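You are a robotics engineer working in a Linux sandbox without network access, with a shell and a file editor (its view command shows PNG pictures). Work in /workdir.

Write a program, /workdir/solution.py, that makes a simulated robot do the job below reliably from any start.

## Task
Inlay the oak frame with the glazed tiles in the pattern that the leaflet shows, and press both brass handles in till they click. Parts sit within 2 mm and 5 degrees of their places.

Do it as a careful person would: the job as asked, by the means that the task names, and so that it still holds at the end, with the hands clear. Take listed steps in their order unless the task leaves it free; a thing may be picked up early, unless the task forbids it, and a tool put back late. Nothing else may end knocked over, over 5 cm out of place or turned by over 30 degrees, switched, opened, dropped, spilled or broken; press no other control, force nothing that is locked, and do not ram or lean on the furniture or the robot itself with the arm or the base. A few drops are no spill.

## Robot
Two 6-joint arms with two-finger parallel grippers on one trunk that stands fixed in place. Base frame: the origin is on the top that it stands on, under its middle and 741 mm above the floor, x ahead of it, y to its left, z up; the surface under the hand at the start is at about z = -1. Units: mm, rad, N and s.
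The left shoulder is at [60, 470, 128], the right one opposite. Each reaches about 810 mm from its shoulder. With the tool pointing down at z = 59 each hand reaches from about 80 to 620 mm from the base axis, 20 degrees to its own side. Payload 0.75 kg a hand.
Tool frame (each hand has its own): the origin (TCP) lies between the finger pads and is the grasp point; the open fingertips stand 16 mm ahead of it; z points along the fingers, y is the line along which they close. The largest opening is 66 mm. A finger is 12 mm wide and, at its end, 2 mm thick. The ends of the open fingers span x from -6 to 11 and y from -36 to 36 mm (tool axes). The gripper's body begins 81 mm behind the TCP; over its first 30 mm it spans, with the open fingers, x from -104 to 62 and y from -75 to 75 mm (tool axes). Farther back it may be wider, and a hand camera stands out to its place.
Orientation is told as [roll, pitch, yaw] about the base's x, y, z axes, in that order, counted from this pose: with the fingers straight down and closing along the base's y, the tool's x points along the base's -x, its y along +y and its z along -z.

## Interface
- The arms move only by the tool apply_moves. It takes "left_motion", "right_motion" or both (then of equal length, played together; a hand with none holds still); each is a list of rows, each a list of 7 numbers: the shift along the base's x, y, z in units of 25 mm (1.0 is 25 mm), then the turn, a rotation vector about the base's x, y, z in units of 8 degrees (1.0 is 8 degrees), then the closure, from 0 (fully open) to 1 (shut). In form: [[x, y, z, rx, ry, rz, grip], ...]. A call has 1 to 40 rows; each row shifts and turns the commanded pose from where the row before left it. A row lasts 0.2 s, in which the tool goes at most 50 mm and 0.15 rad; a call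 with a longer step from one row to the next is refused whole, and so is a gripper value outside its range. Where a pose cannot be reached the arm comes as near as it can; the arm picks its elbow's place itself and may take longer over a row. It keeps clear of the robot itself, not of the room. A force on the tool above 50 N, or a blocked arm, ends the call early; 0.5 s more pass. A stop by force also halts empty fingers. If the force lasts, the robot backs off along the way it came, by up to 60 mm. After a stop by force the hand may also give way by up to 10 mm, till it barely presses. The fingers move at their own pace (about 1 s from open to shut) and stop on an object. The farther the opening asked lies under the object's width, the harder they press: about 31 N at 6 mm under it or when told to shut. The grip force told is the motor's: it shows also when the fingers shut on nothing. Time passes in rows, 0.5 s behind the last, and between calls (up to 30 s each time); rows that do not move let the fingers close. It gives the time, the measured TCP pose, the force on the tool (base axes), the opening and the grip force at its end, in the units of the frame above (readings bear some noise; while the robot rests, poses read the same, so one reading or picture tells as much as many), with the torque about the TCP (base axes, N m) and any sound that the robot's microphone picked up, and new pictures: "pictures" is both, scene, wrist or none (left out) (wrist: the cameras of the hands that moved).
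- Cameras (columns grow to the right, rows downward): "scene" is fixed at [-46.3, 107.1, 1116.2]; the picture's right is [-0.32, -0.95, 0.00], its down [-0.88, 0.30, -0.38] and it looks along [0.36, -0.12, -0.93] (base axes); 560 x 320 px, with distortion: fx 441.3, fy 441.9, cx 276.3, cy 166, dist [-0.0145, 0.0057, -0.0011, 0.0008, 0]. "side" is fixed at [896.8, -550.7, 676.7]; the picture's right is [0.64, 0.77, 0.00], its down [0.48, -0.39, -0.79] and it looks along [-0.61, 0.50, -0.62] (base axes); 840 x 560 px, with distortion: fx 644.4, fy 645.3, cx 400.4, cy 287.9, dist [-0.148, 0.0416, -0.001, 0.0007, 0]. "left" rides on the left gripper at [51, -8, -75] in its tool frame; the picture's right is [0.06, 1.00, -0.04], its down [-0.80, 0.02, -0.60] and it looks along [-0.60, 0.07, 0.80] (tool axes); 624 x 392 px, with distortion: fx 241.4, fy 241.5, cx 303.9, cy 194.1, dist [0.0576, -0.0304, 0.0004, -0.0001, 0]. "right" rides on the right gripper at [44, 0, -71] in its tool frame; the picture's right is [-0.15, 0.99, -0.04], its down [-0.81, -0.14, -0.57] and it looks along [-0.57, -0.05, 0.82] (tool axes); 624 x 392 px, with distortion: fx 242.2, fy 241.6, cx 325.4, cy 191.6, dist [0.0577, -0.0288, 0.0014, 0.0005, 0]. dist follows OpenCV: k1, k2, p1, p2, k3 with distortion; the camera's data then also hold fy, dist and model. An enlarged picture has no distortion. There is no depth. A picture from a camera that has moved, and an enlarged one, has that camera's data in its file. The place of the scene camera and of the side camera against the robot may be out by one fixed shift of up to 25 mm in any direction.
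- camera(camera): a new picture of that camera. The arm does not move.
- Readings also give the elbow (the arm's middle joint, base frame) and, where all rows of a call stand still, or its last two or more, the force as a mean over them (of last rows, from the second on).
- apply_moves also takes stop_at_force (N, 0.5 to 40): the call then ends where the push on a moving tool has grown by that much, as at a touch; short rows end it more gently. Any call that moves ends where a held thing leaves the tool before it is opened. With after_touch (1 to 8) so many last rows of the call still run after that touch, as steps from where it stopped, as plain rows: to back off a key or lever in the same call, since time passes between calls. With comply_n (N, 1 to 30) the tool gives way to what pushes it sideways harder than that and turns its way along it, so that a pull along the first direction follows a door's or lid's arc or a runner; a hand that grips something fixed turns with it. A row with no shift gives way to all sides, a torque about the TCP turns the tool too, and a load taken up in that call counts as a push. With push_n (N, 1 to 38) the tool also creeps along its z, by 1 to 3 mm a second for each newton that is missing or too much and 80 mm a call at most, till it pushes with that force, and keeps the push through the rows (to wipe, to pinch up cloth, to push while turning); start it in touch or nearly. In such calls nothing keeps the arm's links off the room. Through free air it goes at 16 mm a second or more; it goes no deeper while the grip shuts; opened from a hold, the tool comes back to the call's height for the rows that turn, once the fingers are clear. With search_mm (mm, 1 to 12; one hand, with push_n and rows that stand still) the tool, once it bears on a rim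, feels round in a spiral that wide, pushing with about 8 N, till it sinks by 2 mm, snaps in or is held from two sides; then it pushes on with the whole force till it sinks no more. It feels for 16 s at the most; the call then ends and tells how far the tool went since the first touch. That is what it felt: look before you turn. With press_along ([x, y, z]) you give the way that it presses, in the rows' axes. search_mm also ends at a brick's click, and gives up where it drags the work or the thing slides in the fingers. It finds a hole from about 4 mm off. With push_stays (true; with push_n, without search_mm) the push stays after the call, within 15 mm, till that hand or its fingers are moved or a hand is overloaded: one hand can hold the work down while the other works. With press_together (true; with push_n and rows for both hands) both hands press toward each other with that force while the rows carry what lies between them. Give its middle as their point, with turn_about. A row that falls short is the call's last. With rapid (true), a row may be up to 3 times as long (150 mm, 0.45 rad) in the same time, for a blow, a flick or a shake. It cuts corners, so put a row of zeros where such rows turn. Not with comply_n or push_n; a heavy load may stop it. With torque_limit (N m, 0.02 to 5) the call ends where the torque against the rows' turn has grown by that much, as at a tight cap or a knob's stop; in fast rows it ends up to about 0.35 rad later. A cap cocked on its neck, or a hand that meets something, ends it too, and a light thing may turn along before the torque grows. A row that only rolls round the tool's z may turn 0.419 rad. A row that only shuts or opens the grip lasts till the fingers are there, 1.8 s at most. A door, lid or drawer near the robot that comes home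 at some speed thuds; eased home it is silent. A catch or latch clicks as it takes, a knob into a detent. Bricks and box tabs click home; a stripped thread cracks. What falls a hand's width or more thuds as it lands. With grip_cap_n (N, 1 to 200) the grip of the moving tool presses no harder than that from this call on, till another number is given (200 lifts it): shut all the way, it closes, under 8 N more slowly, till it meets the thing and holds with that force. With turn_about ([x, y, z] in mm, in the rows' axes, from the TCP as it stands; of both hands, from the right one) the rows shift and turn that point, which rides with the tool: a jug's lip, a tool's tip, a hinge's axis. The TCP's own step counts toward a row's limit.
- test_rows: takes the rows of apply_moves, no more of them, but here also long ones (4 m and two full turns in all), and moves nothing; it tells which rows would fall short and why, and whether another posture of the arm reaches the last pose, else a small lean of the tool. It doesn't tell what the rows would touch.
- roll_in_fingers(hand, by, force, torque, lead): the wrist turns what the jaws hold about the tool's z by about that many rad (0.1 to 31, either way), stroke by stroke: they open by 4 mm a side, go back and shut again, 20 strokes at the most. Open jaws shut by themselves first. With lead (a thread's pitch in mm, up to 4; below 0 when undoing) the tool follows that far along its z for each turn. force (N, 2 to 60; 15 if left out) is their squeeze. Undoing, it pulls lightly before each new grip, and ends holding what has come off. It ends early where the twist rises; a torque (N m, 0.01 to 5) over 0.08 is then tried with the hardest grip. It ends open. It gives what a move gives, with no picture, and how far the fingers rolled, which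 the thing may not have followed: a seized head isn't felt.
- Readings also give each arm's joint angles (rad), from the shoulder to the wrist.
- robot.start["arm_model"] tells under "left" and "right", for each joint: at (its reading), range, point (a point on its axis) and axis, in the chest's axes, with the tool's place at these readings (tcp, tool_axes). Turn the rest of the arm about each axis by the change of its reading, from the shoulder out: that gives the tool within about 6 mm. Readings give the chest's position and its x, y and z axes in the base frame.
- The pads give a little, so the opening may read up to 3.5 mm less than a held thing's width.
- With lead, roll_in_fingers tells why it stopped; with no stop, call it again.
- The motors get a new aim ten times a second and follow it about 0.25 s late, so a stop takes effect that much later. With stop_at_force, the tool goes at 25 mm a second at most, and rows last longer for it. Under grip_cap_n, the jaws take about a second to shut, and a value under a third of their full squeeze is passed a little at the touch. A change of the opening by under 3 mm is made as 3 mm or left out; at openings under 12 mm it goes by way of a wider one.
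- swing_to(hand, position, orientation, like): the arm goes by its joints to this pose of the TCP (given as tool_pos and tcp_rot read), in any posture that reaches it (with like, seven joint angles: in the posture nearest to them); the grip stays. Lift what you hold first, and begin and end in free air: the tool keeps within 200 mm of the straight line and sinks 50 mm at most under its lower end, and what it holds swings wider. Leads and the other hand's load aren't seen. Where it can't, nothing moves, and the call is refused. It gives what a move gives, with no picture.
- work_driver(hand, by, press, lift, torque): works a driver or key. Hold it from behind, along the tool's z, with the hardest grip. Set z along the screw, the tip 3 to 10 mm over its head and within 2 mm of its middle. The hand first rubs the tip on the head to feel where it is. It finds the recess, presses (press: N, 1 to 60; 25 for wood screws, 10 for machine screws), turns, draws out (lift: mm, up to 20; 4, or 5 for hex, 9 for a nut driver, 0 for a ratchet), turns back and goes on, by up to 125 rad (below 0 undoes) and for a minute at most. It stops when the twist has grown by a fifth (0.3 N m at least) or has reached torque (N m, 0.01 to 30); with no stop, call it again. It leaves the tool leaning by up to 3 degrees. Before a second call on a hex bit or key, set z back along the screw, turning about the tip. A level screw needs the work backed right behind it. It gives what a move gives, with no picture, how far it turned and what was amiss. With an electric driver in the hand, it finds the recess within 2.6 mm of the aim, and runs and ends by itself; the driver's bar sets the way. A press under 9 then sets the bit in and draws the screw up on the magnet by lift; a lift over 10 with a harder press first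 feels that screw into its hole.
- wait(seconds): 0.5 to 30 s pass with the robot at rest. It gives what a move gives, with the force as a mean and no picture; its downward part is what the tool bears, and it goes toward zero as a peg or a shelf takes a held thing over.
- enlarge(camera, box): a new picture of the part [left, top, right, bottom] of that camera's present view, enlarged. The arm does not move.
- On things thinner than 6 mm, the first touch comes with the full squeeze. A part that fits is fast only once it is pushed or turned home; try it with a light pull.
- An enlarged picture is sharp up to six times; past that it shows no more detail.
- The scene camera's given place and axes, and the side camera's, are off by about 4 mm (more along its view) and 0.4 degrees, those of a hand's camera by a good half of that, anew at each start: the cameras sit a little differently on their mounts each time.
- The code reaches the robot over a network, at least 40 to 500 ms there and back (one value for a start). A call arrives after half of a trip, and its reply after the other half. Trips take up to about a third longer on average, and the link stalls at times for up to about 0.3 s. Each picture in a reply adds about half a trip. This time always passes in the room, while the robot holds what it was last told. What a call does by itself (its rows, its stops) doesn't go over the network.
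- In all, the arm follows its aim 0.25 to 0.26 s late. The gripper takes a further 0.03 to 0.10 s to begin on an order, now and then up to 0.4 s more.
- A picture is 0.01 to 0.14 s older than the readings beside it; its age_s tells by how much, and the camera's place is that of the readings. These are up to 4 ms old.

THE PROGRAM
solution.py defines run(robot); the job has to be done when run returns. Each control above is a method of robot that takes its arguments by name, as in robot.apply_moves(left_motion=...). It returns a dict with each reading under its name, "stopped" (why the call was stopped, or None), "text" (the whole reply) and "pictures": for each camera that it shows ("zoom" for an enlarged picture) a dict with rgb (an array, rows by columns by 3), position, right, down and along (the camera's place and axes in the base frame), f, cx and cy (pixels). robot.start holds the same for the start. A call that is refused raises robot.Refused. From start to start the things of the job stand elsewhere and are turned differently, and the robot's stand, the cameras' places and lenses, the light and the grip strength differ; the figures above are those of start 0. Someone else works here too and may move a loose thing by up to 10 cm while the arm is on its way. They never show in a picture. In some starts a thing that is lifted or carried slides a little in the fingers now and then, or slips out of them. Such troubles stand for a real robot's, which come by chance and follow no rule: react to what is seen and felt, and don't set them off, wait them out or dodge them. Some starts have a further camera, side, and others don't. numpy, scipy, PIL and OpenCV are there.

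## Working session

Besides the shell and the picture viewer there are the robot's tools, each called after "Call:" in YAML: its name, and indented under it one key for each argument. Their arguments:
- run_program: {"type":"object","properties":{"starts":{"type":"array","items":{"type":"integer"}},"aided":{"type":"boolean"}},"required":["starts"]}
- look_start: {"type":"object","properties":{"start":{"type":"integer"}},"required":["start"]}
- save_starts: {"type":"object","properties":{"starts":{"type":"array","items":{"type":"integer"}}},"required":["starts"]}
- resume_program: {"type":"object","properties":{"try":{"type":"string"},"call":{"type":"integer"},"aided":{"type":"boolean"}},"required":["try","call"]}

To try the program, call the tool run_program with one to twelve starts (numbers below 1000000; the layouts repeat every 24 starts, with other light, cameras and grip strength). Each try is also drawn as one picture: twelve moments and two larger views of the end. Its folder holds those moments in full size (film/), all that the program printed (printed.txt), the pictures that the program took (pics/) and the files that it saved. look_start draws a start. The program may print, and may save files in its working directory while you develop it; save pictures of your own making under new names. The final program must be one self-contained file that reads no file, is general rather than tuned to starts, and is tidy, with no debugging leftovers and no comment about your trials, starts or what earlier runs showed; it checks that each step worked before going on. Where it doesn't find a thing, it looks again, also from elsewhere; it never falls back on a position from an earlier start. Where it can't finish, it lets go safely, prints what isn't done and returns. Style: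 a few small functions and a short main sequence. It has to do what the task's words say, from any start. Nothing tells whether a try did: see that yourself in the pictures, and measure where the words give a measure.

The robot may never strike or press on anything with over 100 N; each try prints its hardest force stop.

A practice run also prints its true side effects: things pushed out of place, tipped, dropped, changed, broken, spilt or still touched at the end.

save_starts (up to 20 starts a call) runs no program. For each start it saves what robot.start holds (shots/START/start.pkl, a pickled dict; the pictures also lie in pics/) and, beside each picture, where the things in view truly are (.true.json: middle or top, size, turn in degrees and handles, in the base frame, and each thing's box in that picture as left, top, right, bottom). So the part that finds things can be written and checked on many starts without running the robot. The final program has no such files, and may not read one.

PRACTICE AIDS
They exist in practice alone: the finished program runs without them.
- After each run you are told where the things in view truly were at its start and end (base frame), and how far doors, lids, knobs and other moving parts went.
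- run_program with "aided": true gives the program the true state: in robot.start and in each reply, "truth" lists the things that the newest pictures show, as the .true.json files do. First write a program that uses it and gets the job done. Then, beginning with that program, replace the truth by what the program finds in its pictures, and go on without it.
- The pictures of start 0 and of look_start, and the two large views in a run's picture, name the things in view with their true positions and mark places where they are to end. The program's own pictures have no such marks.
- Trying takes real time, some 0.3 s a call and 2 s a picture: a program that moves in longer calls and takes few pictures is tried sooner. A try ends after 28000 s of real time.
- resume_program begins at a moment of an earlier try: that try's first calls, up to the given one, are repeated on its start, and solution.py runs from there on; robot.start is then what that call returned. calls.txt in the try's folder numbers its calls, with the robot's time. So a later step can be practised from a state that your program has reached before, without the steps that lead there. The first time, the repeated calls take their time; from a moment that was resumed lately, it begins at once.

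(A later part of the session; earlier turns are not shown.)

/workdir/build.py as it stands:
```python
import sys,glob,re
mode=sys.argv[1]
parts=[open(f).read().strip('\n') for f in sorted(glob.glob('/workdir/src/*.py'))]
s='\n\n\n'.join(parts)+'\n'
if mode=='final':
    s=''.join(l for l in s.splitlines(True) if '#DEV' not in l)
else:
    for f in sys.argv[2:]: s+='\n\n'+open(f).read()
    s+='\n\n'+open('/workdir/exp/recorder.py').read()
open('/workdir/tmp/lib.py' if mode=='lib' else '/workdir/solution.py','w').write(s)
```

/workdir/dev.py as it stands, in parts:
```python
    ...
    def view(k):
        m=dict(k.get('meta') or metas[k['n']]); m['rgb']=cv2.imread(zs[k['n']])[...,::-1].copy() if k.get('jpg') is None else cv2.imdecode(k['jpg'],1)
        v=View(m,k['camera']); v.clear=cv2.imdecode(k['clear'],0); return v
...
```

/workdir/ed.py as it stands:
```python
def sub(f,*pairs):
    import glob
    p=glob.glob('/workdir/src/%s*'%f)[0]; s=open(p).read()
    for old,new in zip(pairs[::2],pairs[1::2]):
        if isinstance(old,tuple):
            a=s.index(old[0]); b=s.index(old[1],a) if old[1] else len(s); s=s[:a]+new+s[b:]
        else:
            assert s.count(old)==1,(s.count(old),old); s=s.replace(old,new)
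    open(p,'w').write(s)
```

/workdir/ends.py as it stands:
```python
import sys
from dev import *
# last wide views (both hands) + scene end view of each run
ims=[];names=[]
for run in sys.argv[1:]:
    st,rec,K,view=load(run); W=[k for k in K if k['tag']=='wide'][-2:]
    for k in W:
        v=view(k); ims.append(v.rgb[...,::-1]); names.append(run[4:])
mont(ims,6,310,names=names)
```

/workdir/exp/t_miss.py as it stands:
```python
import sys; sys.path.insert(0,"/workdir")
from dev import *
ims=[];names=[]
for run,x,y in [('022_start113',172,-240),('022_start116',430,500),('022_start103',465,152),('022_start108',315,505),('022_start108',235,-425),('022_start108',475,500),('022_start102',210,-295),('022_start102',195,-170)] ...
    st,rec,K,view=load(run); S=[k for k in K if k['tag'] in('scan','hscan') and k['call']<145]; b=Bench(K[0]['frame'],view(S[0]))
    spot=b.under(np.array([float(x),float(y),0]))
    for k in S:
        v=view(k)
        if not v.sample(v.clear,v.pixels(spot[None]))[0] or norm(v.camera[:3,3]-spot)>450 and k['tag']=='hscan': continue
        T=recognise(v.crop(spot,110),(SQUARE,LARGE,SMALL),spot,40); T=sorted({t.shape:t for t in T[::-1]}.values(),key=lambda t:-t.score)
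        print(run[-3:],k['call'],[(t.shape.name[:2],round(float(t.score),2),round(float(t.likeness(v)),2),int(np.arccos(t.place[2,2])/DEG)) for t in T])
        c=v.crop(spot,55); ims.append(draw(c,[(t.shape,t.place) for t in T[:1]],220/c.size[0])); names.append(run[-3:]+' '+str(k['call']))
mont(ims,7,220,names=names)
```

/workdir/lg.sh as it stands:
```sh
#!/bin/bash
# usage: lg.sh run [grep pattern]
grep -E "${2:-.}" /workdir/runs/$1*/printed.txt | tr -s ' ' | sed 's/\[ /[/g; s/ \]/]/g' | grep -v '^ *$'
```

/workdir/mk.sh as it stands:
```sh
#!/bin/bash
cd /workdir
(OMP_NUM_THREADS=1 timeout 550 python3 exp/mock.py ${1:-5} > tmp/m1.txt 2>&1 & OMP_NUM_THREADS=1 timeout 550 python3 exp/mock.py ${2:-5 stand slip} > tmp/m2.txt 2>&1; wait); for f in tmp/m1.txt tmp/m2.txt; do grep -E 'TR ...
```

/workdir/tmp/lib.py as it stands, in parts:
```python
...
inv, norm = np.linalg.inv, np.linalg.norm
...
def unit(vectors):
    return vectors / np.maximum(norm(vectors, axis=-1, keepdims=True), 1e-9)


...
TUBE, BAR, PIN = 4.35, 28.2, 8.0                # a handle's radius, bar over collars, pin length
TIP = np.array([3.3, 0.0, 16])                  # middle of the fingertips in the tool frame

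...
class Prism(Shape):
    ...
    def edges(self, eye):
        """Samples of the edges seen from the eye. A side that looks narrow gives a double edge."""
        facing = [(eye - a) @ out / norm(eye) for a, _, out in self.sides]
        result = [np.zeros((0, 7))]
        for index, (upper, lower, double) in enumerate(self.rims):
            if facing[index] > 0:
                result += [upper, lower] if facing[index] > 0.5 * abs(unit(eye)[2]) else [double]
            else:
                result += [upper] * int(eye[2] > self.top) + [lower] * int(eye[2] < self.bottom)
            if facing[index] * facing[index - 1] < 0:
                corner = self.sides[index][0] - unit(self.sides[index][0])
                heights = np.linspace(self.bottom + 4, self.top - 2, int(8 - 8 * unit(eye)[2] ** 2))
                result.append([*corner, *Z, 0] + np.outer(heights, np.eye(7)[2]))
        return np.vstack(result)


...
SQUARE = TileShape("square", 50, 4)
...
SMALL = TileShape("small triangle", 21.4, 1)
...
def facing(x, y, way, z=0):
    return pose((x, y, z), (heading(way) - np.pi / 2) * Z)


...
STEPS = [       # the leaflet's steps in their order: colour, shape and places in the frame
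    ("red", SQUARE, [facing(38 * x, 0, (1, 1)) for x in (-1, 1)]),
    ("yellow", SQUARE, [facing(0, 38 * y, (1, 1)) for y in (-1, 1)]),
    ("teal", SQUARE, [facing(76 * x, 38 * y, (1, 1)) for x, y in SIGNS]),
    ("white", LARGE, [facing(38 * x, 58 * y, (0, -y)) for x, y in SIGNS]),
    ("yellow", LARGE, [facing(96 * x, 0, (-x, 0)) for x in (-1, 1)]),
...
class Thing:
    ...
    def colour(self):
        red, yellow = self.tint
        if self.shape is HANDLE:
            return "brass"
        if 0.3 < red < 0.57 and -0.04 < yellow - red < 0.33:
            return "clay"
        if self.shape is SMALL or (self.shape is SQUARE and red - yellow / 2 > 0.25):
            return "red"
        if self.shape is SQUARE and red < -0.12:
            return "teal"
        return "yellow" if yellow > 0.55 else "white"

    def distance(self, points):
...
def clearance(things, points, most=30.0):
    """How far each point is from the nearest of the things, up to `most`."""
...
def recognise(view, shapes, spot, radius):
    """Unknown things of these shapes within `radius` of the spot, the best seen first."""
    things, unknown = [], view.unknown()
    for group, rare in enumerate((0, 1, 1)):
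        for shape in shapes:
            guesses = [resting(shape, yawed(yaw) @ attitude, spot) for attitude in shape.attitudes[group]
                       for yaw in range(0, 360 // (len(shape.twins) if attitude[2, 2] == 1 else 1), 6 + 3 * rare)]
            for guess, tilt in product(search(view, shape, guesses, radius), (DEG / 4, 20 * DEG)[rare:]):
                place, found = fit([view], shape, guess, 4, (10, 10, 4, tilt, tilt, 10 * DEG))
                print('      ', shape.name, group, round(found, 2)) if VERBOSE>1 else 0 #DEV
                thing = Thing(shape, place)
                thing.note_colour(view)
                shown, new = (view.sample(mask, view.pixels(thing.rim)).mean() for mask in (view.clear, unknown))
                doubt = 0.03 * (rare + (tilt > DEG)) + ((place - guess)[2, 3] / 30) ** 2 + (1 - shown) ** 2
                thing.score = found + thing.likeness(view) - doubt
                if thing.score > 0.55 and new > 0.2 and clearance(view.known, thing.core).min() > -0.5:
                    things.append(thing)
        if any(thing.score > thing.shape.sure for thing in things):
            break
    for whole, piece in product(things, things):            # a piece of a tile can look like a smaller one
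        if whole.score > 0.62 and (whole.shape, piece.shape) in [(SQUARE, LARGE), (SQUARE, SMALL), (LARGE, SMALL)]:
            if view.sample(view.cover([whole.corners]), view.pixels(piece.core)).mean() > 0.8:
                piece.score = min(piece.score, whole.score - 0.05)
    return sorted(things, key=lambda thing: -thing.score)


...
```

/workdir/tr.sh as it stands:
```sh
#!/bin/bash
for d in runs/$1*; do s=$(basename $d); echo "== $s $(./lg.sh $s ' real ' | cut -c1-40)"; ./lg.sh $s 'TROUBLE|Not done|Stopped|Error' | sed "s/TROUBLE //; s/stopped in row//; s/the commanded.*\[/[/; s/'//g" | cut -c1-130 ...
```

```bash
cd /workdir && python3 - <<'E'
from ed import sub
sub('50','''        if self.shape is SMALL or (self.shape is SQUARE and red - yellow / 2 > 0.25):
            return "red"
        if self.shape is SQUARE and red < -0.12:
            return "teal"
        return "yellow" if yellow > 0.55 else "white"
''','''        if red - yellow / 2 > 0.25:
            return "red"
        if red < (-0.12 if self.shape is SQUARE else -0.3):
            return "teal"
        return "yellow" if yellow > 0.55 else "red" if self.shape is SMALL else "white"

    @property
    def in_kit(self):
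        """Whether a part of its shape can look like this; glare makes any glaze white."""
        return self.colour in ["white", "clay"] + [colour for colour, shape, _ in STEPS if shape is self.shape]
''','''                if thing.score > 0.55 and new > 0.2 and clearance(view.known, thing.core).min() > -0.5:''',
'''                if thing.score > 0.55 and new > 0.2 and thing.in_kit and clearance(view.known, thing.core).min() > -0.5:''')
sub('10','''                result += [upper, lower] if facing[index] > 0.5 * abs(unit(eye)[2]) else [double]
''','''                faint = eye[2] > self.top and norm(eye) > FAR
                result += [lower, upper][:2 - faint] if facing[index] > 0.5 * abs(unit(eye)[2]) else [double]
''','''TIP = np''','''FAR = 700.0
TIP = np''')
E
OMP_NUM_THREADS=1 python3 -u exp/t_miss.py
```

```text
113 85 [('la', 0.61, 0.0, 27)]
113 137 [('la', 0.85, 0.0, 34)]
116 85 [('sm', 0.71, 0.0, 84)]
103 85 [('sm', 0.98, 0.0, 0)]
108 85 [('sm', 0.8, 0.0, 82)]
108 85 [('sm', 0.77, 0.0, 85)]
108 85 [('sq', 0.9, 0.0, 17)]
108 92 [('sq', 0.86, 0.0, 16)]
102 85 [('sq', 0.65, 0.0, 19)]
102 119 []
102 137 [('sq', 0.88, 0.0, 19)]
102 85 [('sm', 0.78, 0.0, 89)]
102 119 [('sm', 0.7, 0.0, 75)]
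102 128 []
102 137 [('sm', 0.9, 0.0, 88)]
```

```bash
cd /workdir && OMP_NUM_THREADS=1 python3 -u exp/t_survey.py 020_start75 | tail -1; grep -m8 missing runs/020_start75/printed.txt; ./lg.sh 020_start75 'TROUBLE|Not done|All tiles' | cut -c1-120
```

```text
t75 42 55s 18 ['large triangle', 'square'] bha96 bha90/102 rsm83/57 rsq89/13 tsq88 tsq80/13 | DOUBT 
[85]   missing ['large triangle', 'square']
[92]   missing ['large triangle', 'square']
[101]   missing ['square']
[110]   missing ['square']
[119]   missing []
[206]   missing []
[815]   missing []
[1121]   missing []
[182] TROUBLE the square was lost from sight ['pick', 'look_again', 'track']
[791] TROUBLE the left arm was stopped: stopped in row 6 (left hand): the held thing left the tool; the commanded ['inse
[1246] TROUBLE the frame is not where it was ['insert', 'measure', 'frame_views', 'correction']
[1304] TROUBLE the frame is not where it was ['insert', 'align', 'measure', 'frame_views', 'correction']
[1438] All tiles are laid and both handles are in.
```

View /workdir/tmp/a.png

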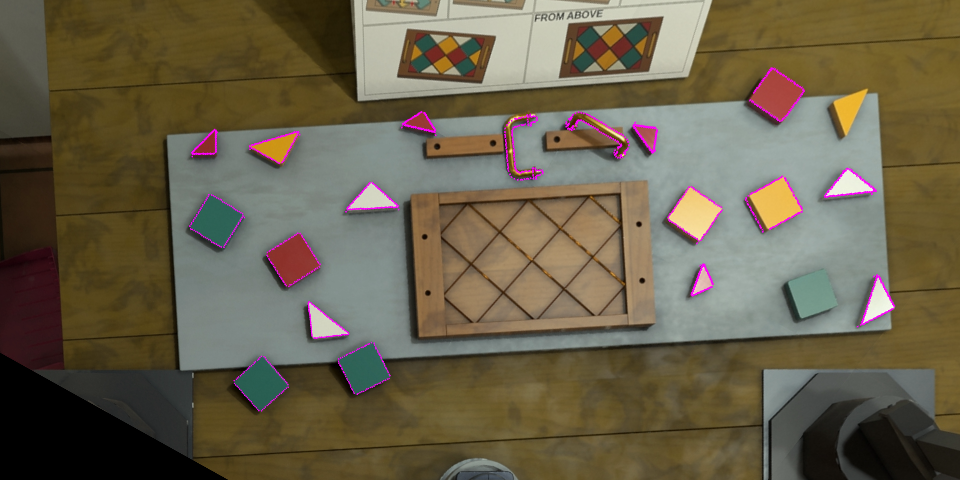

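```bash
cd /workdir && python3 - <<'E'
from ed import sub
sub('10','''norm(eye) > FAR
''','''norm(eye) > 700           # from afar, glaze against glaze doesn't show
''','''FAR = 700.0
''','')
E
sed -i 's/; dev.FAR=.*//' exp/t_survey.py; ./mk.sh 5 '5 slip' | cut -c1-200; python3 build.py dev; wc solution.py
```

```text
seated 0 undone 0
seated 0 undone 0
 1758 11527 95160 solution.py
```

Call:
run_program:
  starts: [114,139,117,118,126,134,140,132,123,143]

```text
start 114: the program ran to its end; ended at 1821 s after 1576 calls; force stops 0; side effects: none; picture: runs/023_start114/film.png
truly, at the start (base frame, mm): red square tile middle [393.0, -359.0, 11.0], turned 136.0 degrees; red square tile middle [225.0, -263.0, 11.0], turned 90.0 degrees; yellow square tile middle [490.0, 449.0, 7.0], turned 26.0 degrees; yellow square tile middle [255.0, 342.0, 11.0], turned -49.0 degrees; teal square tile middle [501.0, -369.0, 11.0], turned -149.0 degrees; teal square tile middle [342.0, -184.0, 11.0], turned -144.0 degrees; teal square tile middle [204.0, 234.0, 11.0], turned -29.0 degrees; teal square tile middle [334.0, 427.0, 11.0], turned -4.0 degrees; white large triangle tile middle [339.0, -302.0, 11.0], turned -40.0 degrees; white large triangle tile middle [421.0, 339.0, 11.0], turned -67.0 degrees; white large triangle tile middle [258.0, -371.0, 11.0], turned -120.0 degrees; white large triangle tile middle [340.0, 245.0, 11.0], turned 124.0 degrees; yellow large triangle tile middle [534.0, -307.0, -1.0], turned 132.0 degrees; yellow large triangle tile middle [202.0, 389.0, 11.0], turned -167.0 degrees; red small triangle tile middle [436.0, -112.0, 11.0], turned -111.0 degrees; red small triangle tile middle [380.0, 488.0, 11.0],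 turned -131.0 degrees
truly, at the end (base frame, mm): red square tile middle [302.0, 6.0, 21.0], turned 137.0 degrees; red square tile middle [299.0, 80.0, 21.0], turned 47.0 degrees; yellow square tile middle [339.0, 44.0, 21.0], turned -44.0 degrees; yellow square tile middle [263.0, 42.0, 21.0], turned -133.0 degrees; teal square tile middle [340.0, -32.0, 21.0], turned -133.0 degrees; teal square tile middle [265.0, -34.0, 21.0], turned -43.0 degrees; teal square tile middle [261.0, 117.0, 21.0], turned -43.0 degrees; teal square tile middle [336.0, 119.0, 21.0], turned 47.0 degrees; white large triangle tile middle [359.0, 6.0, 21.0], turned 91.0 degrees; white large triangle tile middle [242.0, 79.0, 21.0], turned -89.0 degrees; white large triangle tile middle [244.0, 3.0, 21.0], turned -88.0 degrees; white large triangle tile middle [357.0, 82.0, 21.0], turned 91.0 degrees; yellow large triangle tile middle [304.0, -53.0, 21.0], turned 2.0 degrees; yellow large triangle tile middle [298.0, 139.0, 21.0], turned -178.0 degrees; red small triangle tile middle [244.0, -56.0, 21.0], turned 1.0 degrees; red small triangle tile middle [239.0, 138.0, 21.0], turned -89.0 degrees

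start 139: the program ran to its end; ended at 3652 s after 2009 calls; force stops 0; side effects: none; picture: runs/023_start139/film.png
truly, at the start (base frame, mm): red square tile middle [467.0, -464.0, 5.0], turned 56.0 degrees; red square tile middle [525.0, -256.0, -2.0], turned 86.0 degrees; yellow square tile middle [249.0, -236.0, 10.0], turned -128.0 degrees; yellow square tile middle [328.0, -184.0, 10.0], turned -47.0 degrees; teal square tile middle [373.0, 431.0, 10.0], turned 0.0 degrees; teal square tile middle [252.0, 423.0, 10.0], turned -57.0 degrees; teal square tile middle [215.0, 212.0, 10.0], turned -80.0 degrees; teal square tile middle [399.0, 299.0, 10.0], turned -106.0 degrees; white large triangle tile middle [357.0, 251.0, 10.0], turned 40.0 degrees; white large triangle tile middle [462.0, 445.0, 10.0], turned 180.0 degrees; white large triangle tile middle [72.0, -310.0, -2.0], turned -18.0 degrees; white large triangle tile middle [181.0, 359.0, 1.0], turned 16.0 degrees; yellow large triangle tile middle [352.0, -281.0, 10.0], turned -36.0 degrees; yellow large triangle tile middle [391.0, -391.0, 10.0], turned 0.0 degrees; red small triangle tile middle [461.0, -170.0, 10.0], turned -93.0 degrees; red small triangle tile middle [489.0, 380.0, 10.0], turned -143.0 degrees
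truly, at the end (base frame, mm): red square tile middle [310.0, -18.0, 20.0], turned 133.0 degrees; red square tile middle [312.0, 58.0, 20.0], turned 133.0 degrees; yellow square tile middle [348.0, 20.0, 20.0], turned -137.0 degrees; yellow square tile middle [272.0, 22.0, 20.0], turned -47.0 degrees; teal square tile middle [345.0, -57.0, 20.0], turned -47.0 degrees; teal square tile middle [270.0, -53.0, 20.0], turned -47.0 degrees; teal square tile middle [276.0, 97.0, 20.0], turned -47.0 degrees; teal square tile middle [351.0, 95.0, 20.0], turned -137.0 degrees; white large triangle tile middle [251.0, -15.0, 20.0], turned -92.0 degrees; white large triangle tile middle [254.0, 61.0, 20.0], turned -92.0 degrees; white large triangle tile middle [367.0, -20.0, 20.0], turned 87.0 degrees; white large triangle tile middle [370.0, 56.0, 20.0], turned 87.0 degrees; yellow large triangle tile middle [314.0, 116.0, 20.0], turned 178.0 degrees; yellow large triangle tile middle [307.0, -75.0, 20.0], turned -2.0 degrees; red small triangle tile middle [247.0, -74.0, 20.0], turned -3.0 degrees; red small triangle tile middle [373.0, 115.0, 20.0], turned 179.0 degrees

start 117: the program ran to its end; ended at 2329 s after 1347 calls; force stops 0; side effects: none; picture: runs/023_start117/film.png
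truly, at the start (base frame, mm): red square tile middle [391.0, -494.0, 3.0], turned -24.0 degrees; red square tile middle [305.0, -451.0, 9.0], turned 163.0 degrees; yellow square tile middle [228.0, 225.0, 15.0], turned -156.0 degrees; yellow square tile middle [291.0, -382.0, 15.0], turned 148.0 degrees; teal square tile middle [319.0, 427.0, 15.0], turned 72.0 degrees; teal square tile middle [106.0, 299.0, 3.0], turned -2.0 degrees; teal square tile middle [330.0, 311.0, 15.0], turned 138.0 degrees; teal square tile middle [308.0, -205.0, 15.0], turned 151.0 degrees; white large triangle tile middle [425.0, -273.0, 15.0], turned -53.0 degrees; white large triangle tile middle [430.0, 370.0, 15.0], turned 116.0 degrees; white large triangle tile middle [323.0, 215.0, 15.0], turned 118.0 degrees; white large triangle tile middle [188.0, 392.0, 15.0], turned 1.0 degrees; yellow large triangle tile middle [496.0, -353.0, 9.0], turned -78.0 degrees; yellow large triangle tile middle [214.0, -355.0, 15.0], turned -99.0 degrees; red small triangle tile middle [391.0, -211.0, 15.0], turned -39.0 degrees; red small triangle tile middle [456.0, 465.0, 15.0], turned 115.0 degrees
truly, at the end (base frame, mm): red square tile middle [292.0, -14.0, 25.0], turned 46.0 degrees; red square tile middle [291.0, 62.0, 25.0], turned -134.0 degrees; yellow square tile middle [253.0, 23.0, 25.0], turned -134.0 degrees; yellow square tile middle [329.0, 24.0, 25.0], turned 135.0 degrees; teal square tile middle [329.0, -51.0, 25.0], turned 46.0 degrees; teal square tile middle [252.0, 99.0, 25.0], turned 46.0 degrees; teal square tile middle [327.0, 101.0, 25.0], turned 136.0 degrees; teal square tile middle [254.0, -52.0, 25.0], turned 136.0 degrees; white large triangle tile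 middle [233.0, -15.0, 25.0], turned -90.0 degrees; white large triangle tile middle [349.0, -13.0, 25.0], turned 91.0 degrees; white large triangle tile middle [349.0, 62.0, 25.0], turned 90.0 degrees; white large triangle tile middle [232.0, 62.0, 25.0], turned -89.0 degrees; yellow large triangle tile middle [290.0, 120.0, 25.0], turned -180.0 degrees; yellow large triangle tile middle [291.0, -72.0, 25.0], turned 1.0 degrees; red small triangle tile middle [232.0, -72.0, 25.0], turned 1.0 degrees; red small triangle tile middle [348.0, 121.0, 25.0], turned -179.0 degrees

start 118: the program ran to its end; ended at 2333 s after 1889 calls; force stops 0; side effects: none; picture: runs/023_start118/film.png
truly, at the start (base frame, mm): red square tile middle [515.0, -426.0, 11.0], turned -55.0 degrees; red square tile middle [332.0, -521.0, 13.0], turned 180.0 degrees; yellow square tile middle [300.0, 366.0, 16.0], turned 135.0 degrees; yellow square tile middle [243.0, -414.0, 16.0], turned 149.0 degrees; teal square tile middle [301.0, -279.0, 16.0], turned 98.0 degrees; teal square tile middle [106.0, 306.0, 4.0], turned -176.0 degrees; teal square tile middle [214.0, 136.0, 16.0], turned 22.0 degrees; teal square tile middle [306.0, 240.0, 16.0], turned -108.0 degrees; white large triangle tile middle [351.0, 161.0, 16.0], turned 36.0 degrees; white large triangle tile middle [430.0, 232.0, 16.0], turned 37.0 degrees; white large triangle tile middle [229.0, -487.0, 16.0], turned -71.0 degrees; white large triangle tile middle [214.0, 236.0, 16.0], turned -21.0 degrees; yellow large triangle tile middle [458.0, -511.0, 16.0], turned -131.0 degrees; yellow large triangle tile middle [344.0, -393.0, 16.0], turned 100.0 degrees; red small triangle tile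 middle [415.0, -299.0, 16.0], turned 84.0 degrees; red small triangle tile middle [454.0, 323.0, 16.0], turned 105.0 degrees
truly, at the end (base frame, mm): red square tile middle [290.0, -101.0, 26.0], turned -43.0 degrees; red square tile middle [288.0, -25.0, 26.0], turned -134.0 degrees; yellow square tile middle [326.0, -62.0, 26.0], turned 137.0 degrees; yellow square tile middle [251.0, -64.0, 26.0], turned 137.0 degrees; teal square tile middle [329.0, -137.0, 26.0], turned 137.0 degrees; teal square tile middle [324.0, 14.0, 26.0], turned 137.0 degrees; teal square tile middle [248.0, 12.0, 26.0], turned 47.0 degrees; teal square tile middle [253.0, -139.0, 26.0], turned 137.0 degrees; white large triangle tile middle [230.0, -26.0, 26.0], turned -89.0 degrees; white large triangle tile middle [346.0, -23.0, 26.0], turned 92.0 degrees; white large triangle tile middle [347.0, -99.0, 26.0], turned 91.0 degrees; white large triangle tile middle [232.0, -102.0, 26.0], turned -88.0 degrees; yellow large triangle tile middle [286.0, 33.0, 26.0], turned -179.0 degrees; yellow large triangle tile middle [291.0, -159.0, 26.0], turned 2.0 degrees; red small triangle tile middle [351.0, -158.0, 26.0], turned 92.0 degrees; red small triangle tile middle [344.0, 36.0, 26.0], turned -179.0 degrees

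start 126: the program ran to its end; ended at 1128 s after 1121 calls; force stops 0; side effects: none; picture: runs/023_start126/film.png
truly, at the start (base frame, mm): red square tile middle [460.0, -306.0, 17.0], turned 105.0 degrees; red square tile middle [425.0, 299.0, 17.0], turned -130.0 degrees; yellow square tile middle [317.0, 389.0, 17.0], turned -89.0 degrees; yellow square tile middle [357.0, -191.0, 17.0], turned -152.0 degrees; teal square tile middle [210.0, -295.0, 15.0], turned -110.0 degrees; teal square tile middle [218.0, 298.0, 17.0], turned 146.0 degrees; teal square tile middle [276.0, 232.0, 17.0], turned 171.0 degrees; teal square tile middle [478.0, -228.0, 17.0], turned -91.0 degrees; white large triangle tile middle [412.0, -325.0, 17.0], turned -35.0 degrees; white large triangle tile middle [374.0, 218.0, 17.0], turned 9.0 degrees; white large triangle tile middle [319.0, -413.0, 17.0], turned 174.0 degrees; white large triangle tile middle [254.0, 425.0, 17.0], turned -64.0 degrees; yellow large triangle tile middle [480.0, 358.0, 17.0], turned 122.0 degrees; yellow large triangle tile middle [497.0, -427.0, 17.0], turned 159.0 degrees; red small triangle tile middle [448.0, -130.0, 17.0], turned 124.0 degrees; red small triangle tile middle [424.0, 427.0, 17.0], turned -169.0 degrees
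truly, at the end (base frame, mm): red square tile middle [327.0, -30.0, 27.0], turned 136.0 degrees; red square tile middle [325.0, 47.0, 27.0], turned -134.0 degrees; yellow square tile middle [289.0, 8.0, 27.0], turned -44.0 degrees; yellow square tile middle [364.0, 9.0, 27.0], turned -133.0 degrees; teal square tile middle [289.0, -67.0, 27.0], turned -134.0 degrees; teal square tile middle [287.0, 84.0, 27.0], turned 136.0 degrees; teal square tile middle [363.0, 84.0, 27.0], turned -134.0 degrees; teal square tile middle [365.0, -67.0, 27.0], turned -44.0 degrees; white large triangle tile middle [268.0, -30.0, 27.0], turned -89.0 degrees; white large triangle tile middle [267.0, 46.0, 27.0], turned -89.0 degrees; white large triangle tile middle [385.0, -30.0, 27.0], turned 91.0 degrees; white large triangle tile middle [384.0, 48.0, 27.0], turned 91.0 degrees; yellow large triangle tile middle [326.0, 105.0, 27.0], turned -179.0 degrees; yellow large triangle tile middle [326.0, -88.0, 27.0], turned 1.0 degrees; red small triangle tile middle [268.0, -90.0, 27.0], turned 1.0 degrees; red small triangle tile middle [384.0, 106.0, 27.0], turned -179.0 degrees

start 134: the program ran to its end; ended at 1235 s after 1224 calls; force stops 0; side effects: none; picture: runs/023_start134/film.png
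truly, at the start (base frame, mm): red square tile middle [414.0, -444.0, 9.0], turned 1.0 degrees; red square tile middle [506.0, -305.0, 10.0], turned 0.0 degrees; yellow square tile middle [252.0, 217.0, 12.0], turned -21.0 degrees; yellow square tile middle [357.0, -179.0, 12.0], turned 29.0 degrees; teal square tile middle [201.0, -306.0, 12.0], turned -143.0 degrees; teal square tile middle [181.0, 295.0, 0.0], turned 92.0 degrees; teal square tile middle [451.0, 432.0, 12.0], turned -42.0 degrees; teal square tile middle [350.0, 294.0, 12.0], turned -151.0 degrees; white large triangle tile middle [456.0, -372.0, 12.0], turned 173.0 degrees; white large triangle tile middle [489.0, 287.0, 12.0], turned 151.0 degrees; white large triangle tile middle [71.0, -271.0, 0.0], turned -163.0 degrees; white large triangle tile middle [363.0, -286.0, 12.0], turned 166.0 degrees; yellow large triangle tile middle [338.0, 220.0, 12.0], turned 43.0 degrees; yellow large triangle tile middle [249.0, 420.0, 12.0], turned -87.0 degrees; red small triangle tile middle [454.0, -173.0, 12.0], turned 159.0 degrees; red small triangle tile middle [486.0, 374.0, 12.0], turned -59.0 degrees
truly, at the end (base frame, mm): red square tile middle [315.0, -23.0, 22.0], turned 44.0 degrees; red square tile middle [316.0, 53.0, 22.0], turned 44.0 degrees; yellow square tile middle [277.0, 16.0, 22.0], turned -46.0 degrees; yellow square tile middle [353.0, 14.0, 22.0], turned 44.0 degrees; teal square tile middle [276.0, -61.0, 22.0], turned -136.0 degrees; teal square tile middle [278.0, 91.0, 22.0], turned 43.0 degrees; teal square tile middle [354.0, 89.0, 22.0], turned -46.0 degrees; teal square tile middle [352.0, -62.0, 22.0], turned 44.0 degrees; white large triangle tile middle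 [256.0, -23.0, 22.0], turned -91.0 degrees; white large triangle tile middle [374.0, 52.0, 22.0], turned 89.0 degrees; white large triangle tile middle [372.0, -24.0, 22.0], turned 89.0 degrees; white large triangle tile middle [257.0, 53.0, 22.0], turned -91.0 degrees; yellow large triangle tile middle [317.0, 111.0, 22.0], turned 179.0 degrees; yellow large triangle tile middle [314.0, -81.0, 22.0], turned -2.0 degrees; red small triangle tile middle [372.0, -83.0, 22.0], turned 89.0 degrees; red small triangle tile middle [375.0, 111.0, 22.0], turned 179.0 degrees

start 140: the program ran to its end; ended at 4551 s after 1979 calls; force stops 0; side effects: none; picture: runs/023_start140/film.png
truly, at the start (base frame, mm): red square tile middle [425.0, -288.0, 10.0], turned 77.0 degrees; red square tile middle [330.0, 446.0, 10.0], turned -114.0 degrees; yellow square tile middle [312.0, -350.0, 10.0], turned 71.0 degrees; yellow square tile middle [238.0, 276.0, 10.0], turned 56.0 degrees; teal square tile middle [150.0, -230.0, 4.0], turned 63.0 degrees; teal square tile middle [46.0, 286.0, -2.0], turned 140.0 degrees; teal square tile middle [302.0, -185.0, 10.0], turned -39.0 degrees; teal square tile middle [498.0, 429.0, 8.0], turned 160.0 degrees; white large triangle tile middle [378.0, 240.0, 10.0], turned -92.0 degrees; white large triangle tile middle [344.0, 362.0, 10.0], turned 177.0 degrees; white large triangle tile middle [56.0, -278.0, -2.0], turned 172.0 degrees; white large triangle tile middle [147.0, 315.0, -2.0], turned -2.0 degrees; yellow large triangle tile middle [462.0, -384.0, 10.0], turned -174.0 degrees; yellow large triangle tile middle [334.0, -263.0, 10.0], turned 164.0 degrees; red small triangle tile middle [394.0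, -151.0, 10.0], turned -72.0 degrees; red small triangle tile middle [425.0, 510.0, 7.0], turned -118.0 degrees
truly, at the end (base frame, mm): red square tile middle [293.0, 9.0, 20.0], turned 134.0 degrees; red square tile middle [295.0, 84.0, 20.0], turned -136.0 degrees; yellow square tile middle [333.0, 46.0, 20.0], turned 44.0 degrees; yellow square tile middle [257.0, 48.0, 20.0], turned 44.0 degrees; teal square tile middle [255.0, -28.0, 20.0], turned 44.0 degrees; teal square tile middle [258.0, 123.0, 20.0], turned -136.0 degrees; teal square tile middle [331.0, -30.0, 20.0], turned -46.0 degrees; teal square tile middle [334.0, 122.0, 20.0], turned 134.0 degrees; white large triangle tile middle [239.0, 85.0, 20.0], turned -91.0 degrees; white large triangle tile middle [353.0, 82.0, 20.0], turned 89.0 degrees; white large triangle tile middle [352.0, 7.0, 20.0], turned 89.0 degrees; white large triangle tile middle [236.0, 9.0, 20.0], turned -91.0 degrees; yellow large triangle tile middle [297.0, 142.0, 20.0], turned 179.0 degrees; yellow large triangle tile middle [292.0, -49.0, 20.0], turned -1.0 degrees; red small triangle tile middle [234.0, -49.0, 20.0], turned -1.0 degrees; red small triangle tile middle [421.0, 516.0, 7.0], turned -131.0 degrees

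start 132: the program ran to its end; ended at 3683 s after 1955 calls; force stops 0; side effects: none; picture: runs/023_start132/film.png
truly, at the start (base frame, mm): red square tile middle [305.0, -312.0, 11.0], turned 3.0 degrees; red square tile middle [322.0, -425.0, 7.0], turned 98.0 degrees; yellow square tile middle [351.0, -168.0, 11.0], turned 27.0 degrees; yellow square tile middle [383.0, -371.0, 11.0], turned -102.0 degrees; teal square tile middle [289.0, 422.0, 11.0], turned 133.0 degrees; teal square tile middle [225.0, 359.0, 11.0], turned -4.0 degrees; teal square tile middle [481.0, 501.0, 9.0], turned 49.0 degrees; teal square tile middle [368.0, 406.0, 11.0], turned 13.0 degrees; white large triangle tile middle [483.0, -268.0, 11.0], turned 116.0 degrees; white large triangle tile middle [465.0, -394.0, 11.0], turned -83.0 degrees; white large triangle tile middle [131.0, -309.0, -1.0], turned -121.0 degrees; white large triangle tile middle [137.0, 281.0, -1.0], turned -166.0 degrees; yellow large triangle tile middle [465.0, 420.0, 11.0], turned 14.0 degrees; yellow large triangle tile middle [345.0, 240.0, 11.0], turned -11.0 degrees; red small triangle tile middle [477.0, -135.0, 11.0], turned 48.0 degrees; red small triangle tile middle [316.0, 505.0, 8.0], turned 178.0 degrees
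truly, at the end (base frame, mm): red square tile middle [298.0, 80.0, 21.0], turned 45.0 degrees; red square tile middle [299.0, 5.0, 21.0], turned 135.0 degrees; yellow square tile middle [261.0, 42.0, 21.0], turned 44.0 degrees; yellow square tile middle [337.0, 42.0, 21.0], turned -45.0 degrees; teal square tile middle [336.0, -34.0, 21.0], turned 135.0 degrees; teal square tile middle [261.0, 118.0, 21.0], turned -45.0 degrees; teal square tile middle [337.0, 117.0, 21.0], turned -45.0 degrees; teal square tile middle [261.0, -33.0, 21.0], turned -45.0 degrees; white large triangle tile middle [358.0, 79.0, 21.0], turned 90.0 degrees; white large triangle tile middle [241.0, 4.0, 21.0], turned -90.0 degrees; white large triangle tile middle [357.0, 4.0, 21.0], turned 90.0 degrees; white large triangle tile middle [242.0, 80.0, 21.0], turned -90.0 degrees; yellow large triangle tile middle [299.0, -54.0, 21.0], turned 0.0 degrees; yellow large triangle tile middle [299.0, 138.0, 21.0], turned 179.0 degrees; red small triangle tile middle [357.0, -55.0, 21.0], turned 89.0 degrees; red small triangle tile middle [359.0, 139.0, 21.0], turned -180.0 degrees

start 123: the program ran to its end; ended at 1668 s after 1263 calls; force stops 0; side effects: none; picture: runs/023_start123/film.png
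truly, at the start (base frame, mm): red square tile middle [302.0, 233.0, 14.0], turned -58.0 degrees; red square tile middle [507.0, -370.0, 14.0], turned 145.0 degrees; yellow square tile middle [372.0, -368.0, 14.0], turned 29.0 degrees; yellow square tile middle [358.0, -268.0, 14.0], turned 145.0 degrees; teal square tile middle [259.0, -414.0, 14.0], turned 20.0 degrees; teal square tile middle [139.0, 273.0, 8.0], turned -50.0 degrees; teal square tile middle [168.0, 144.0, 11.0], turned 115.0 degrees; teal square tile middle [350.0, 329.0, 14.0], turned -32.0 degrees; white large triangle tile middle [399.0, -459.0, 14.0], turned -84.0 degrees; white large triangle tile middle [382.0, 135.0, 14.0], turned -86.0 degrees; white large triangle tile middle [246.0, -500.0, 14.0], turned 162.0 degrees; white large triangle tile middle [217.0, 198.0, 14.0], turned 52.0 degrees; yellow large triangle tile middle [491.0, -455.0, 14.0], turned -25.0 degrees; yellow large triangle tile middle [438.0, 253.0, 14.0], turned 106.0 degrees; red small triangle tile middle [452.0, -203.0, 14.0], turned 81.0 degrees; red small triangle tile middle [449.0, 346.0, 14.0], turned 2.0 degrees
truly, at the end (base frame, mm): red square tile middle [298.0, -28.0, 24.0], turned -42.0 degrees; red square tile middle [302.0, -102.0, 24.0], turned 138.0 degrees; yellow square tile middle [339.0, -64.0, 24.0], turned 48.0 degrees; yellow square tile middle [263.0, -68.0, 24.0], turned -132.0 degrees; teal square tile middle [342.0, -139.0, 24.0], turned 48.0 degrees; teal square tile middle [335.0, 12.0, 24.0], turned -42.0 degrees; teal square tile middle [258.0, 7.0, 24.0], turned 138.0 degrees; teal square tile middle [267.0, -144.0, 24.0], turned 138.0 degrees; white large triangle tile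 middle [245.0, -106.0, 24.0], turned -87.0 degrees; white large triangle tile middle [241.0, -31.0, 24.0], turned -87.0 degrees; white large triangle tile middle [361.0, -100.0, 24.0], turned 93.0 degrees; white large triangle tile middle [356.0, -24.0, 24.0], turned 93.0 degrees; yellow large triangle tile middle [306.0, -160.0, 24.0], turned 3.0 degrees; yellow large triangle tile middle [294.0, 31.0, 24.0], turned -177.0 degrees; red small triangle tile middle [364.0, -159.0, 24.0], turned 94.0 degrees; red small triangle tile middle [236.0, 29.0, 24.0], turned -87.0 degrees

start 143: the program ran to its end; ended at 1923 s after 1360 calls; force stops 0; side effects: none; picture: runs/023_start143/film.png
truly, at the start (base frame, mm): red square tile middle [421.0, -468.0, 7.0], turned 151.0 degrees; red square tile middle [520.0, -337.0, 0.0], turned -158.0 degrees; yellow square tile middle [229.0, -305.0, 12.0], turned -17.0 degrees; yellow square tile middle [292.0, 307.0, 12.0], turned -140.0 degrees; teal square tile middle [334.0, 395.0, 12.0], turned 133.0 degrees; teal square tile middle [354.0, -193.0, 12.0], turned 101.0 degrees; teal square tile middle [226.0, 215.0, 12.0], turned -164.0 degrees; teal square tile middle [393.0, 304.0, 12.0], turned -59.0 degrees; white large triangle tile middle [369.0, 198.0, 12.0], turned 89.0 degrees; white large triangle tile middle [444.0, -351.0, 12.0], turned -89.0 degrees; white large triangle tile middle [155.0, -298.0, 0.0], turned -163.0 degrees; white large triangle tile middle [227.0, 358.0, 12.0], turned 113.0 degrees; yellow large triangle tile middle [324.0, -306.0, 12.0], turned 57.0 degrees; yellow large triangle tile middle [468.0, 302.0, 12.0], turned 108.0 degrees; red small triangle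 tile middle [443.0, -164.0, 12.0], turned -161.0 degrees; red small triangle tile middle [204.0, 469.0, 9.0], turned -143.0 degrees
truly, at the end (base frame, mm): red square tile middle [312.0, -29.0, 22.0], turned -138.0 degrees; red square tile middle [316.0, 45.0, 22.0], turned -138.0 degrees; yellow square tile middle [276.0, 11.0, 22.0], turned -48.0 degrees; yellow square tile middle [352.0, 7.0, 22.0], turned -138.0 degrees; teal square tile middle [348.0, -69.0, 22.0], turned 132.0 degrees; teal square tile middle [272.0, -65.0, 22.0], turned 132.0 degrees; teal square tile middle [280.0, 85.0, 22.0], turned -138.0 degrees; teal square tile middle [355.0, 82.0, 22.0], turned -48.0 degrees; white large triangle tile middle [374.0, 43.0, 22.0], turned 86.0 degrees; white large triangle tile middle [370.0, -32.0, 22.0], turned 87.0 degrees; white large triangle tile middle [254.0, -27.0, 22.0], turned -93.0 degrees; white large triangle tile middle [258.0, 49.0, 22.0], turned -93.0 degrees; yellow large triangle tile middle [309.0, -87.0, 22.0], turned -3.0 degrees; yellow large triangle tile middle [318.0, 105.0, 22.0], turned 177.0 degrees; red small triangle tile middle [250.0, -85.0, 22.0], turned -3.0 degrees; red small triangle tile middle [377.0, 102.0, 22.0], turned 177.0 degrees
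```

```bash
cd /workdir; ./tr.sh 023 | cut -c1-150; python3 ends.py $(cd runs; ls -d 023_*)
```

```text
== 023_start114 [1576] real 2642 cpu 361
[1086] the frame is not where it was [insert, align, measure, frame_views, correction]
[1140] the frame is not where it was [insert, align, measure, frame_views, correction]
[1173] a handle is not where it was seen [look_over, look_from, inspect]
[1229] the frame is not where it was [insert, align, measure, frame_views, correction]
[1278] the frame is not where it was [insert, align, measure, frame_views, correction]
[1328] the frame is not where it was [insert, align, measure, frame_views, correction]
[1361] a handle is not where it was seen [look_over, look_from, inspect]
[1408] the frame is not where it was [insert, align, measure, frame_views, correction]
[1453] a handle is not where it was seen [look_over, look_from, inspect]
== 023_start117 [1347] real 3593 cpu 781
[595] the left arm was stopped: out of reach [pick, move, follow, send]
[628] the left arm was stopped: out of reach [pick, move, follow, send]
[719] the left arm was stopped: out of reach [pick, move, follow, send]
[940] the left arm was stopped:  15 (left hand): the held thing left the tool; [insert, bring, go, follow, send]
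== 023_start118 [1889] real 3911 cpu 845
[962] a handle is not where it was seen [look_over, look_from, inspect]
[1114] a handle is not where it was seen [approach, inspect]
[1141] a handle is not where it was seen [look_over, look_from, inspect]
[1166] a handle is not where it was seen [look_over, look_from, inspect]
[1345] the handle could not be lined up [insert, align]
[1576] the handle did not go in [insert]
== 023_start123 [1263] real 2267 cpu 348
[1074] the frame is not where it was [insert, align, measure, frame_views, correction]
[1135] the handle could not be lined up [insert, align]
== 023_start126 [1121] real 1464 cpu 143
[762] the small triangle was lost from sight [seat, track]
== 023_start132 [1955] real 6164 cpu 2413
[756] a large triangle is not where it was seen [approach, inspect]
[1054] the small triangle was not gripped well [pick]
[1155] the small triangle was lost from sight [seat, track]
[1329] a small triangle is not where it was seen [approach, inspect]
[1412] a small triangle is not where it was seen [approach, inspect]
[1498] a small triangle is not where it was seen [approach, inspect]
[1584] row 1 steps farther than a row can; nothing moved [pick, settle, send, call, call, _answer]
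== 023_start134 [1224] real 1572 cpu 151
[573] the large triangle was lost from sight [pick, look_again, track]
== 023_start139 [2009] real 4871 cpu 1019
[135] the square was lost from sight [pick, look_again, track]
[347] the square could not be lined up [insert, align]
[516] the square was lost from sight [insert, align, measure, track]
[994] the right arm was stopped: out of reach [pick, move, follow, send]
[1027] the right arm was stopped: out of reach [pick, move, follow, send]
[1114] the right arm was stopped: out of reach [pick, move, follow, send]
[1542] the small triangle could not be lined up [insert, align]
[1630] the small triangle could not be lined up [insert, align]
== 023_start140 [1979] real 7371 cpu 3230
[276] the right arm was stopped:  6 (right hand): the held thing left the tool; the commande [insert, bring, go, follow, send]
[380] the left arm was stopped:  4 (left hand): the held thing left the tool; [pick, move, follow, send]
[521] the left arm was stopped:  9 (left hand): the held thing left the tool; [insert, bring, go, follow, send]
[998] a small triangle is not where it was seen [approach, inspect]
[1058] a small triangle is not where it was seen [look_over, look_from, inspect]
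[1157] a small triangle is not where it was seen [approach, inspect]
[1237] a small triangle is not where it was seen [look_over, look_from, inspect]
[1315] a small triangle is not where it was seen [look_over, look_from, inspect]
[1393] a small triangle is not where it was seen [look_over, look_from, inspect]
[1471] a small triangle is not where it was seen [look_over, look_from, inspect]
[1549] a small triangle is not where it was seen [look_over, look_from, inspect]
[1641] a small triangle is not where it was seen [look_over, look_from, inspect]
[1721] a small triangle is not where it was seen [look_over, look_from, inspect]
[1813] a small triangle is not where it was seen [approach, draw_out, look_over, look_from, inspect]
[1893] a small triangle is not where it was seen [look_over, look_from, inspect]
[1979] a small triangle is not where it was seen [approach, inspect]
 TROUBLES.append(1); assert len(TROUBLES) < MAXT #DEV
AssertionError
== 023_start143 [1360] real 2970 cpu 515
[953] the left arm was stopped: out of reach [look_over, look_from, reach, go, follow, send]
```

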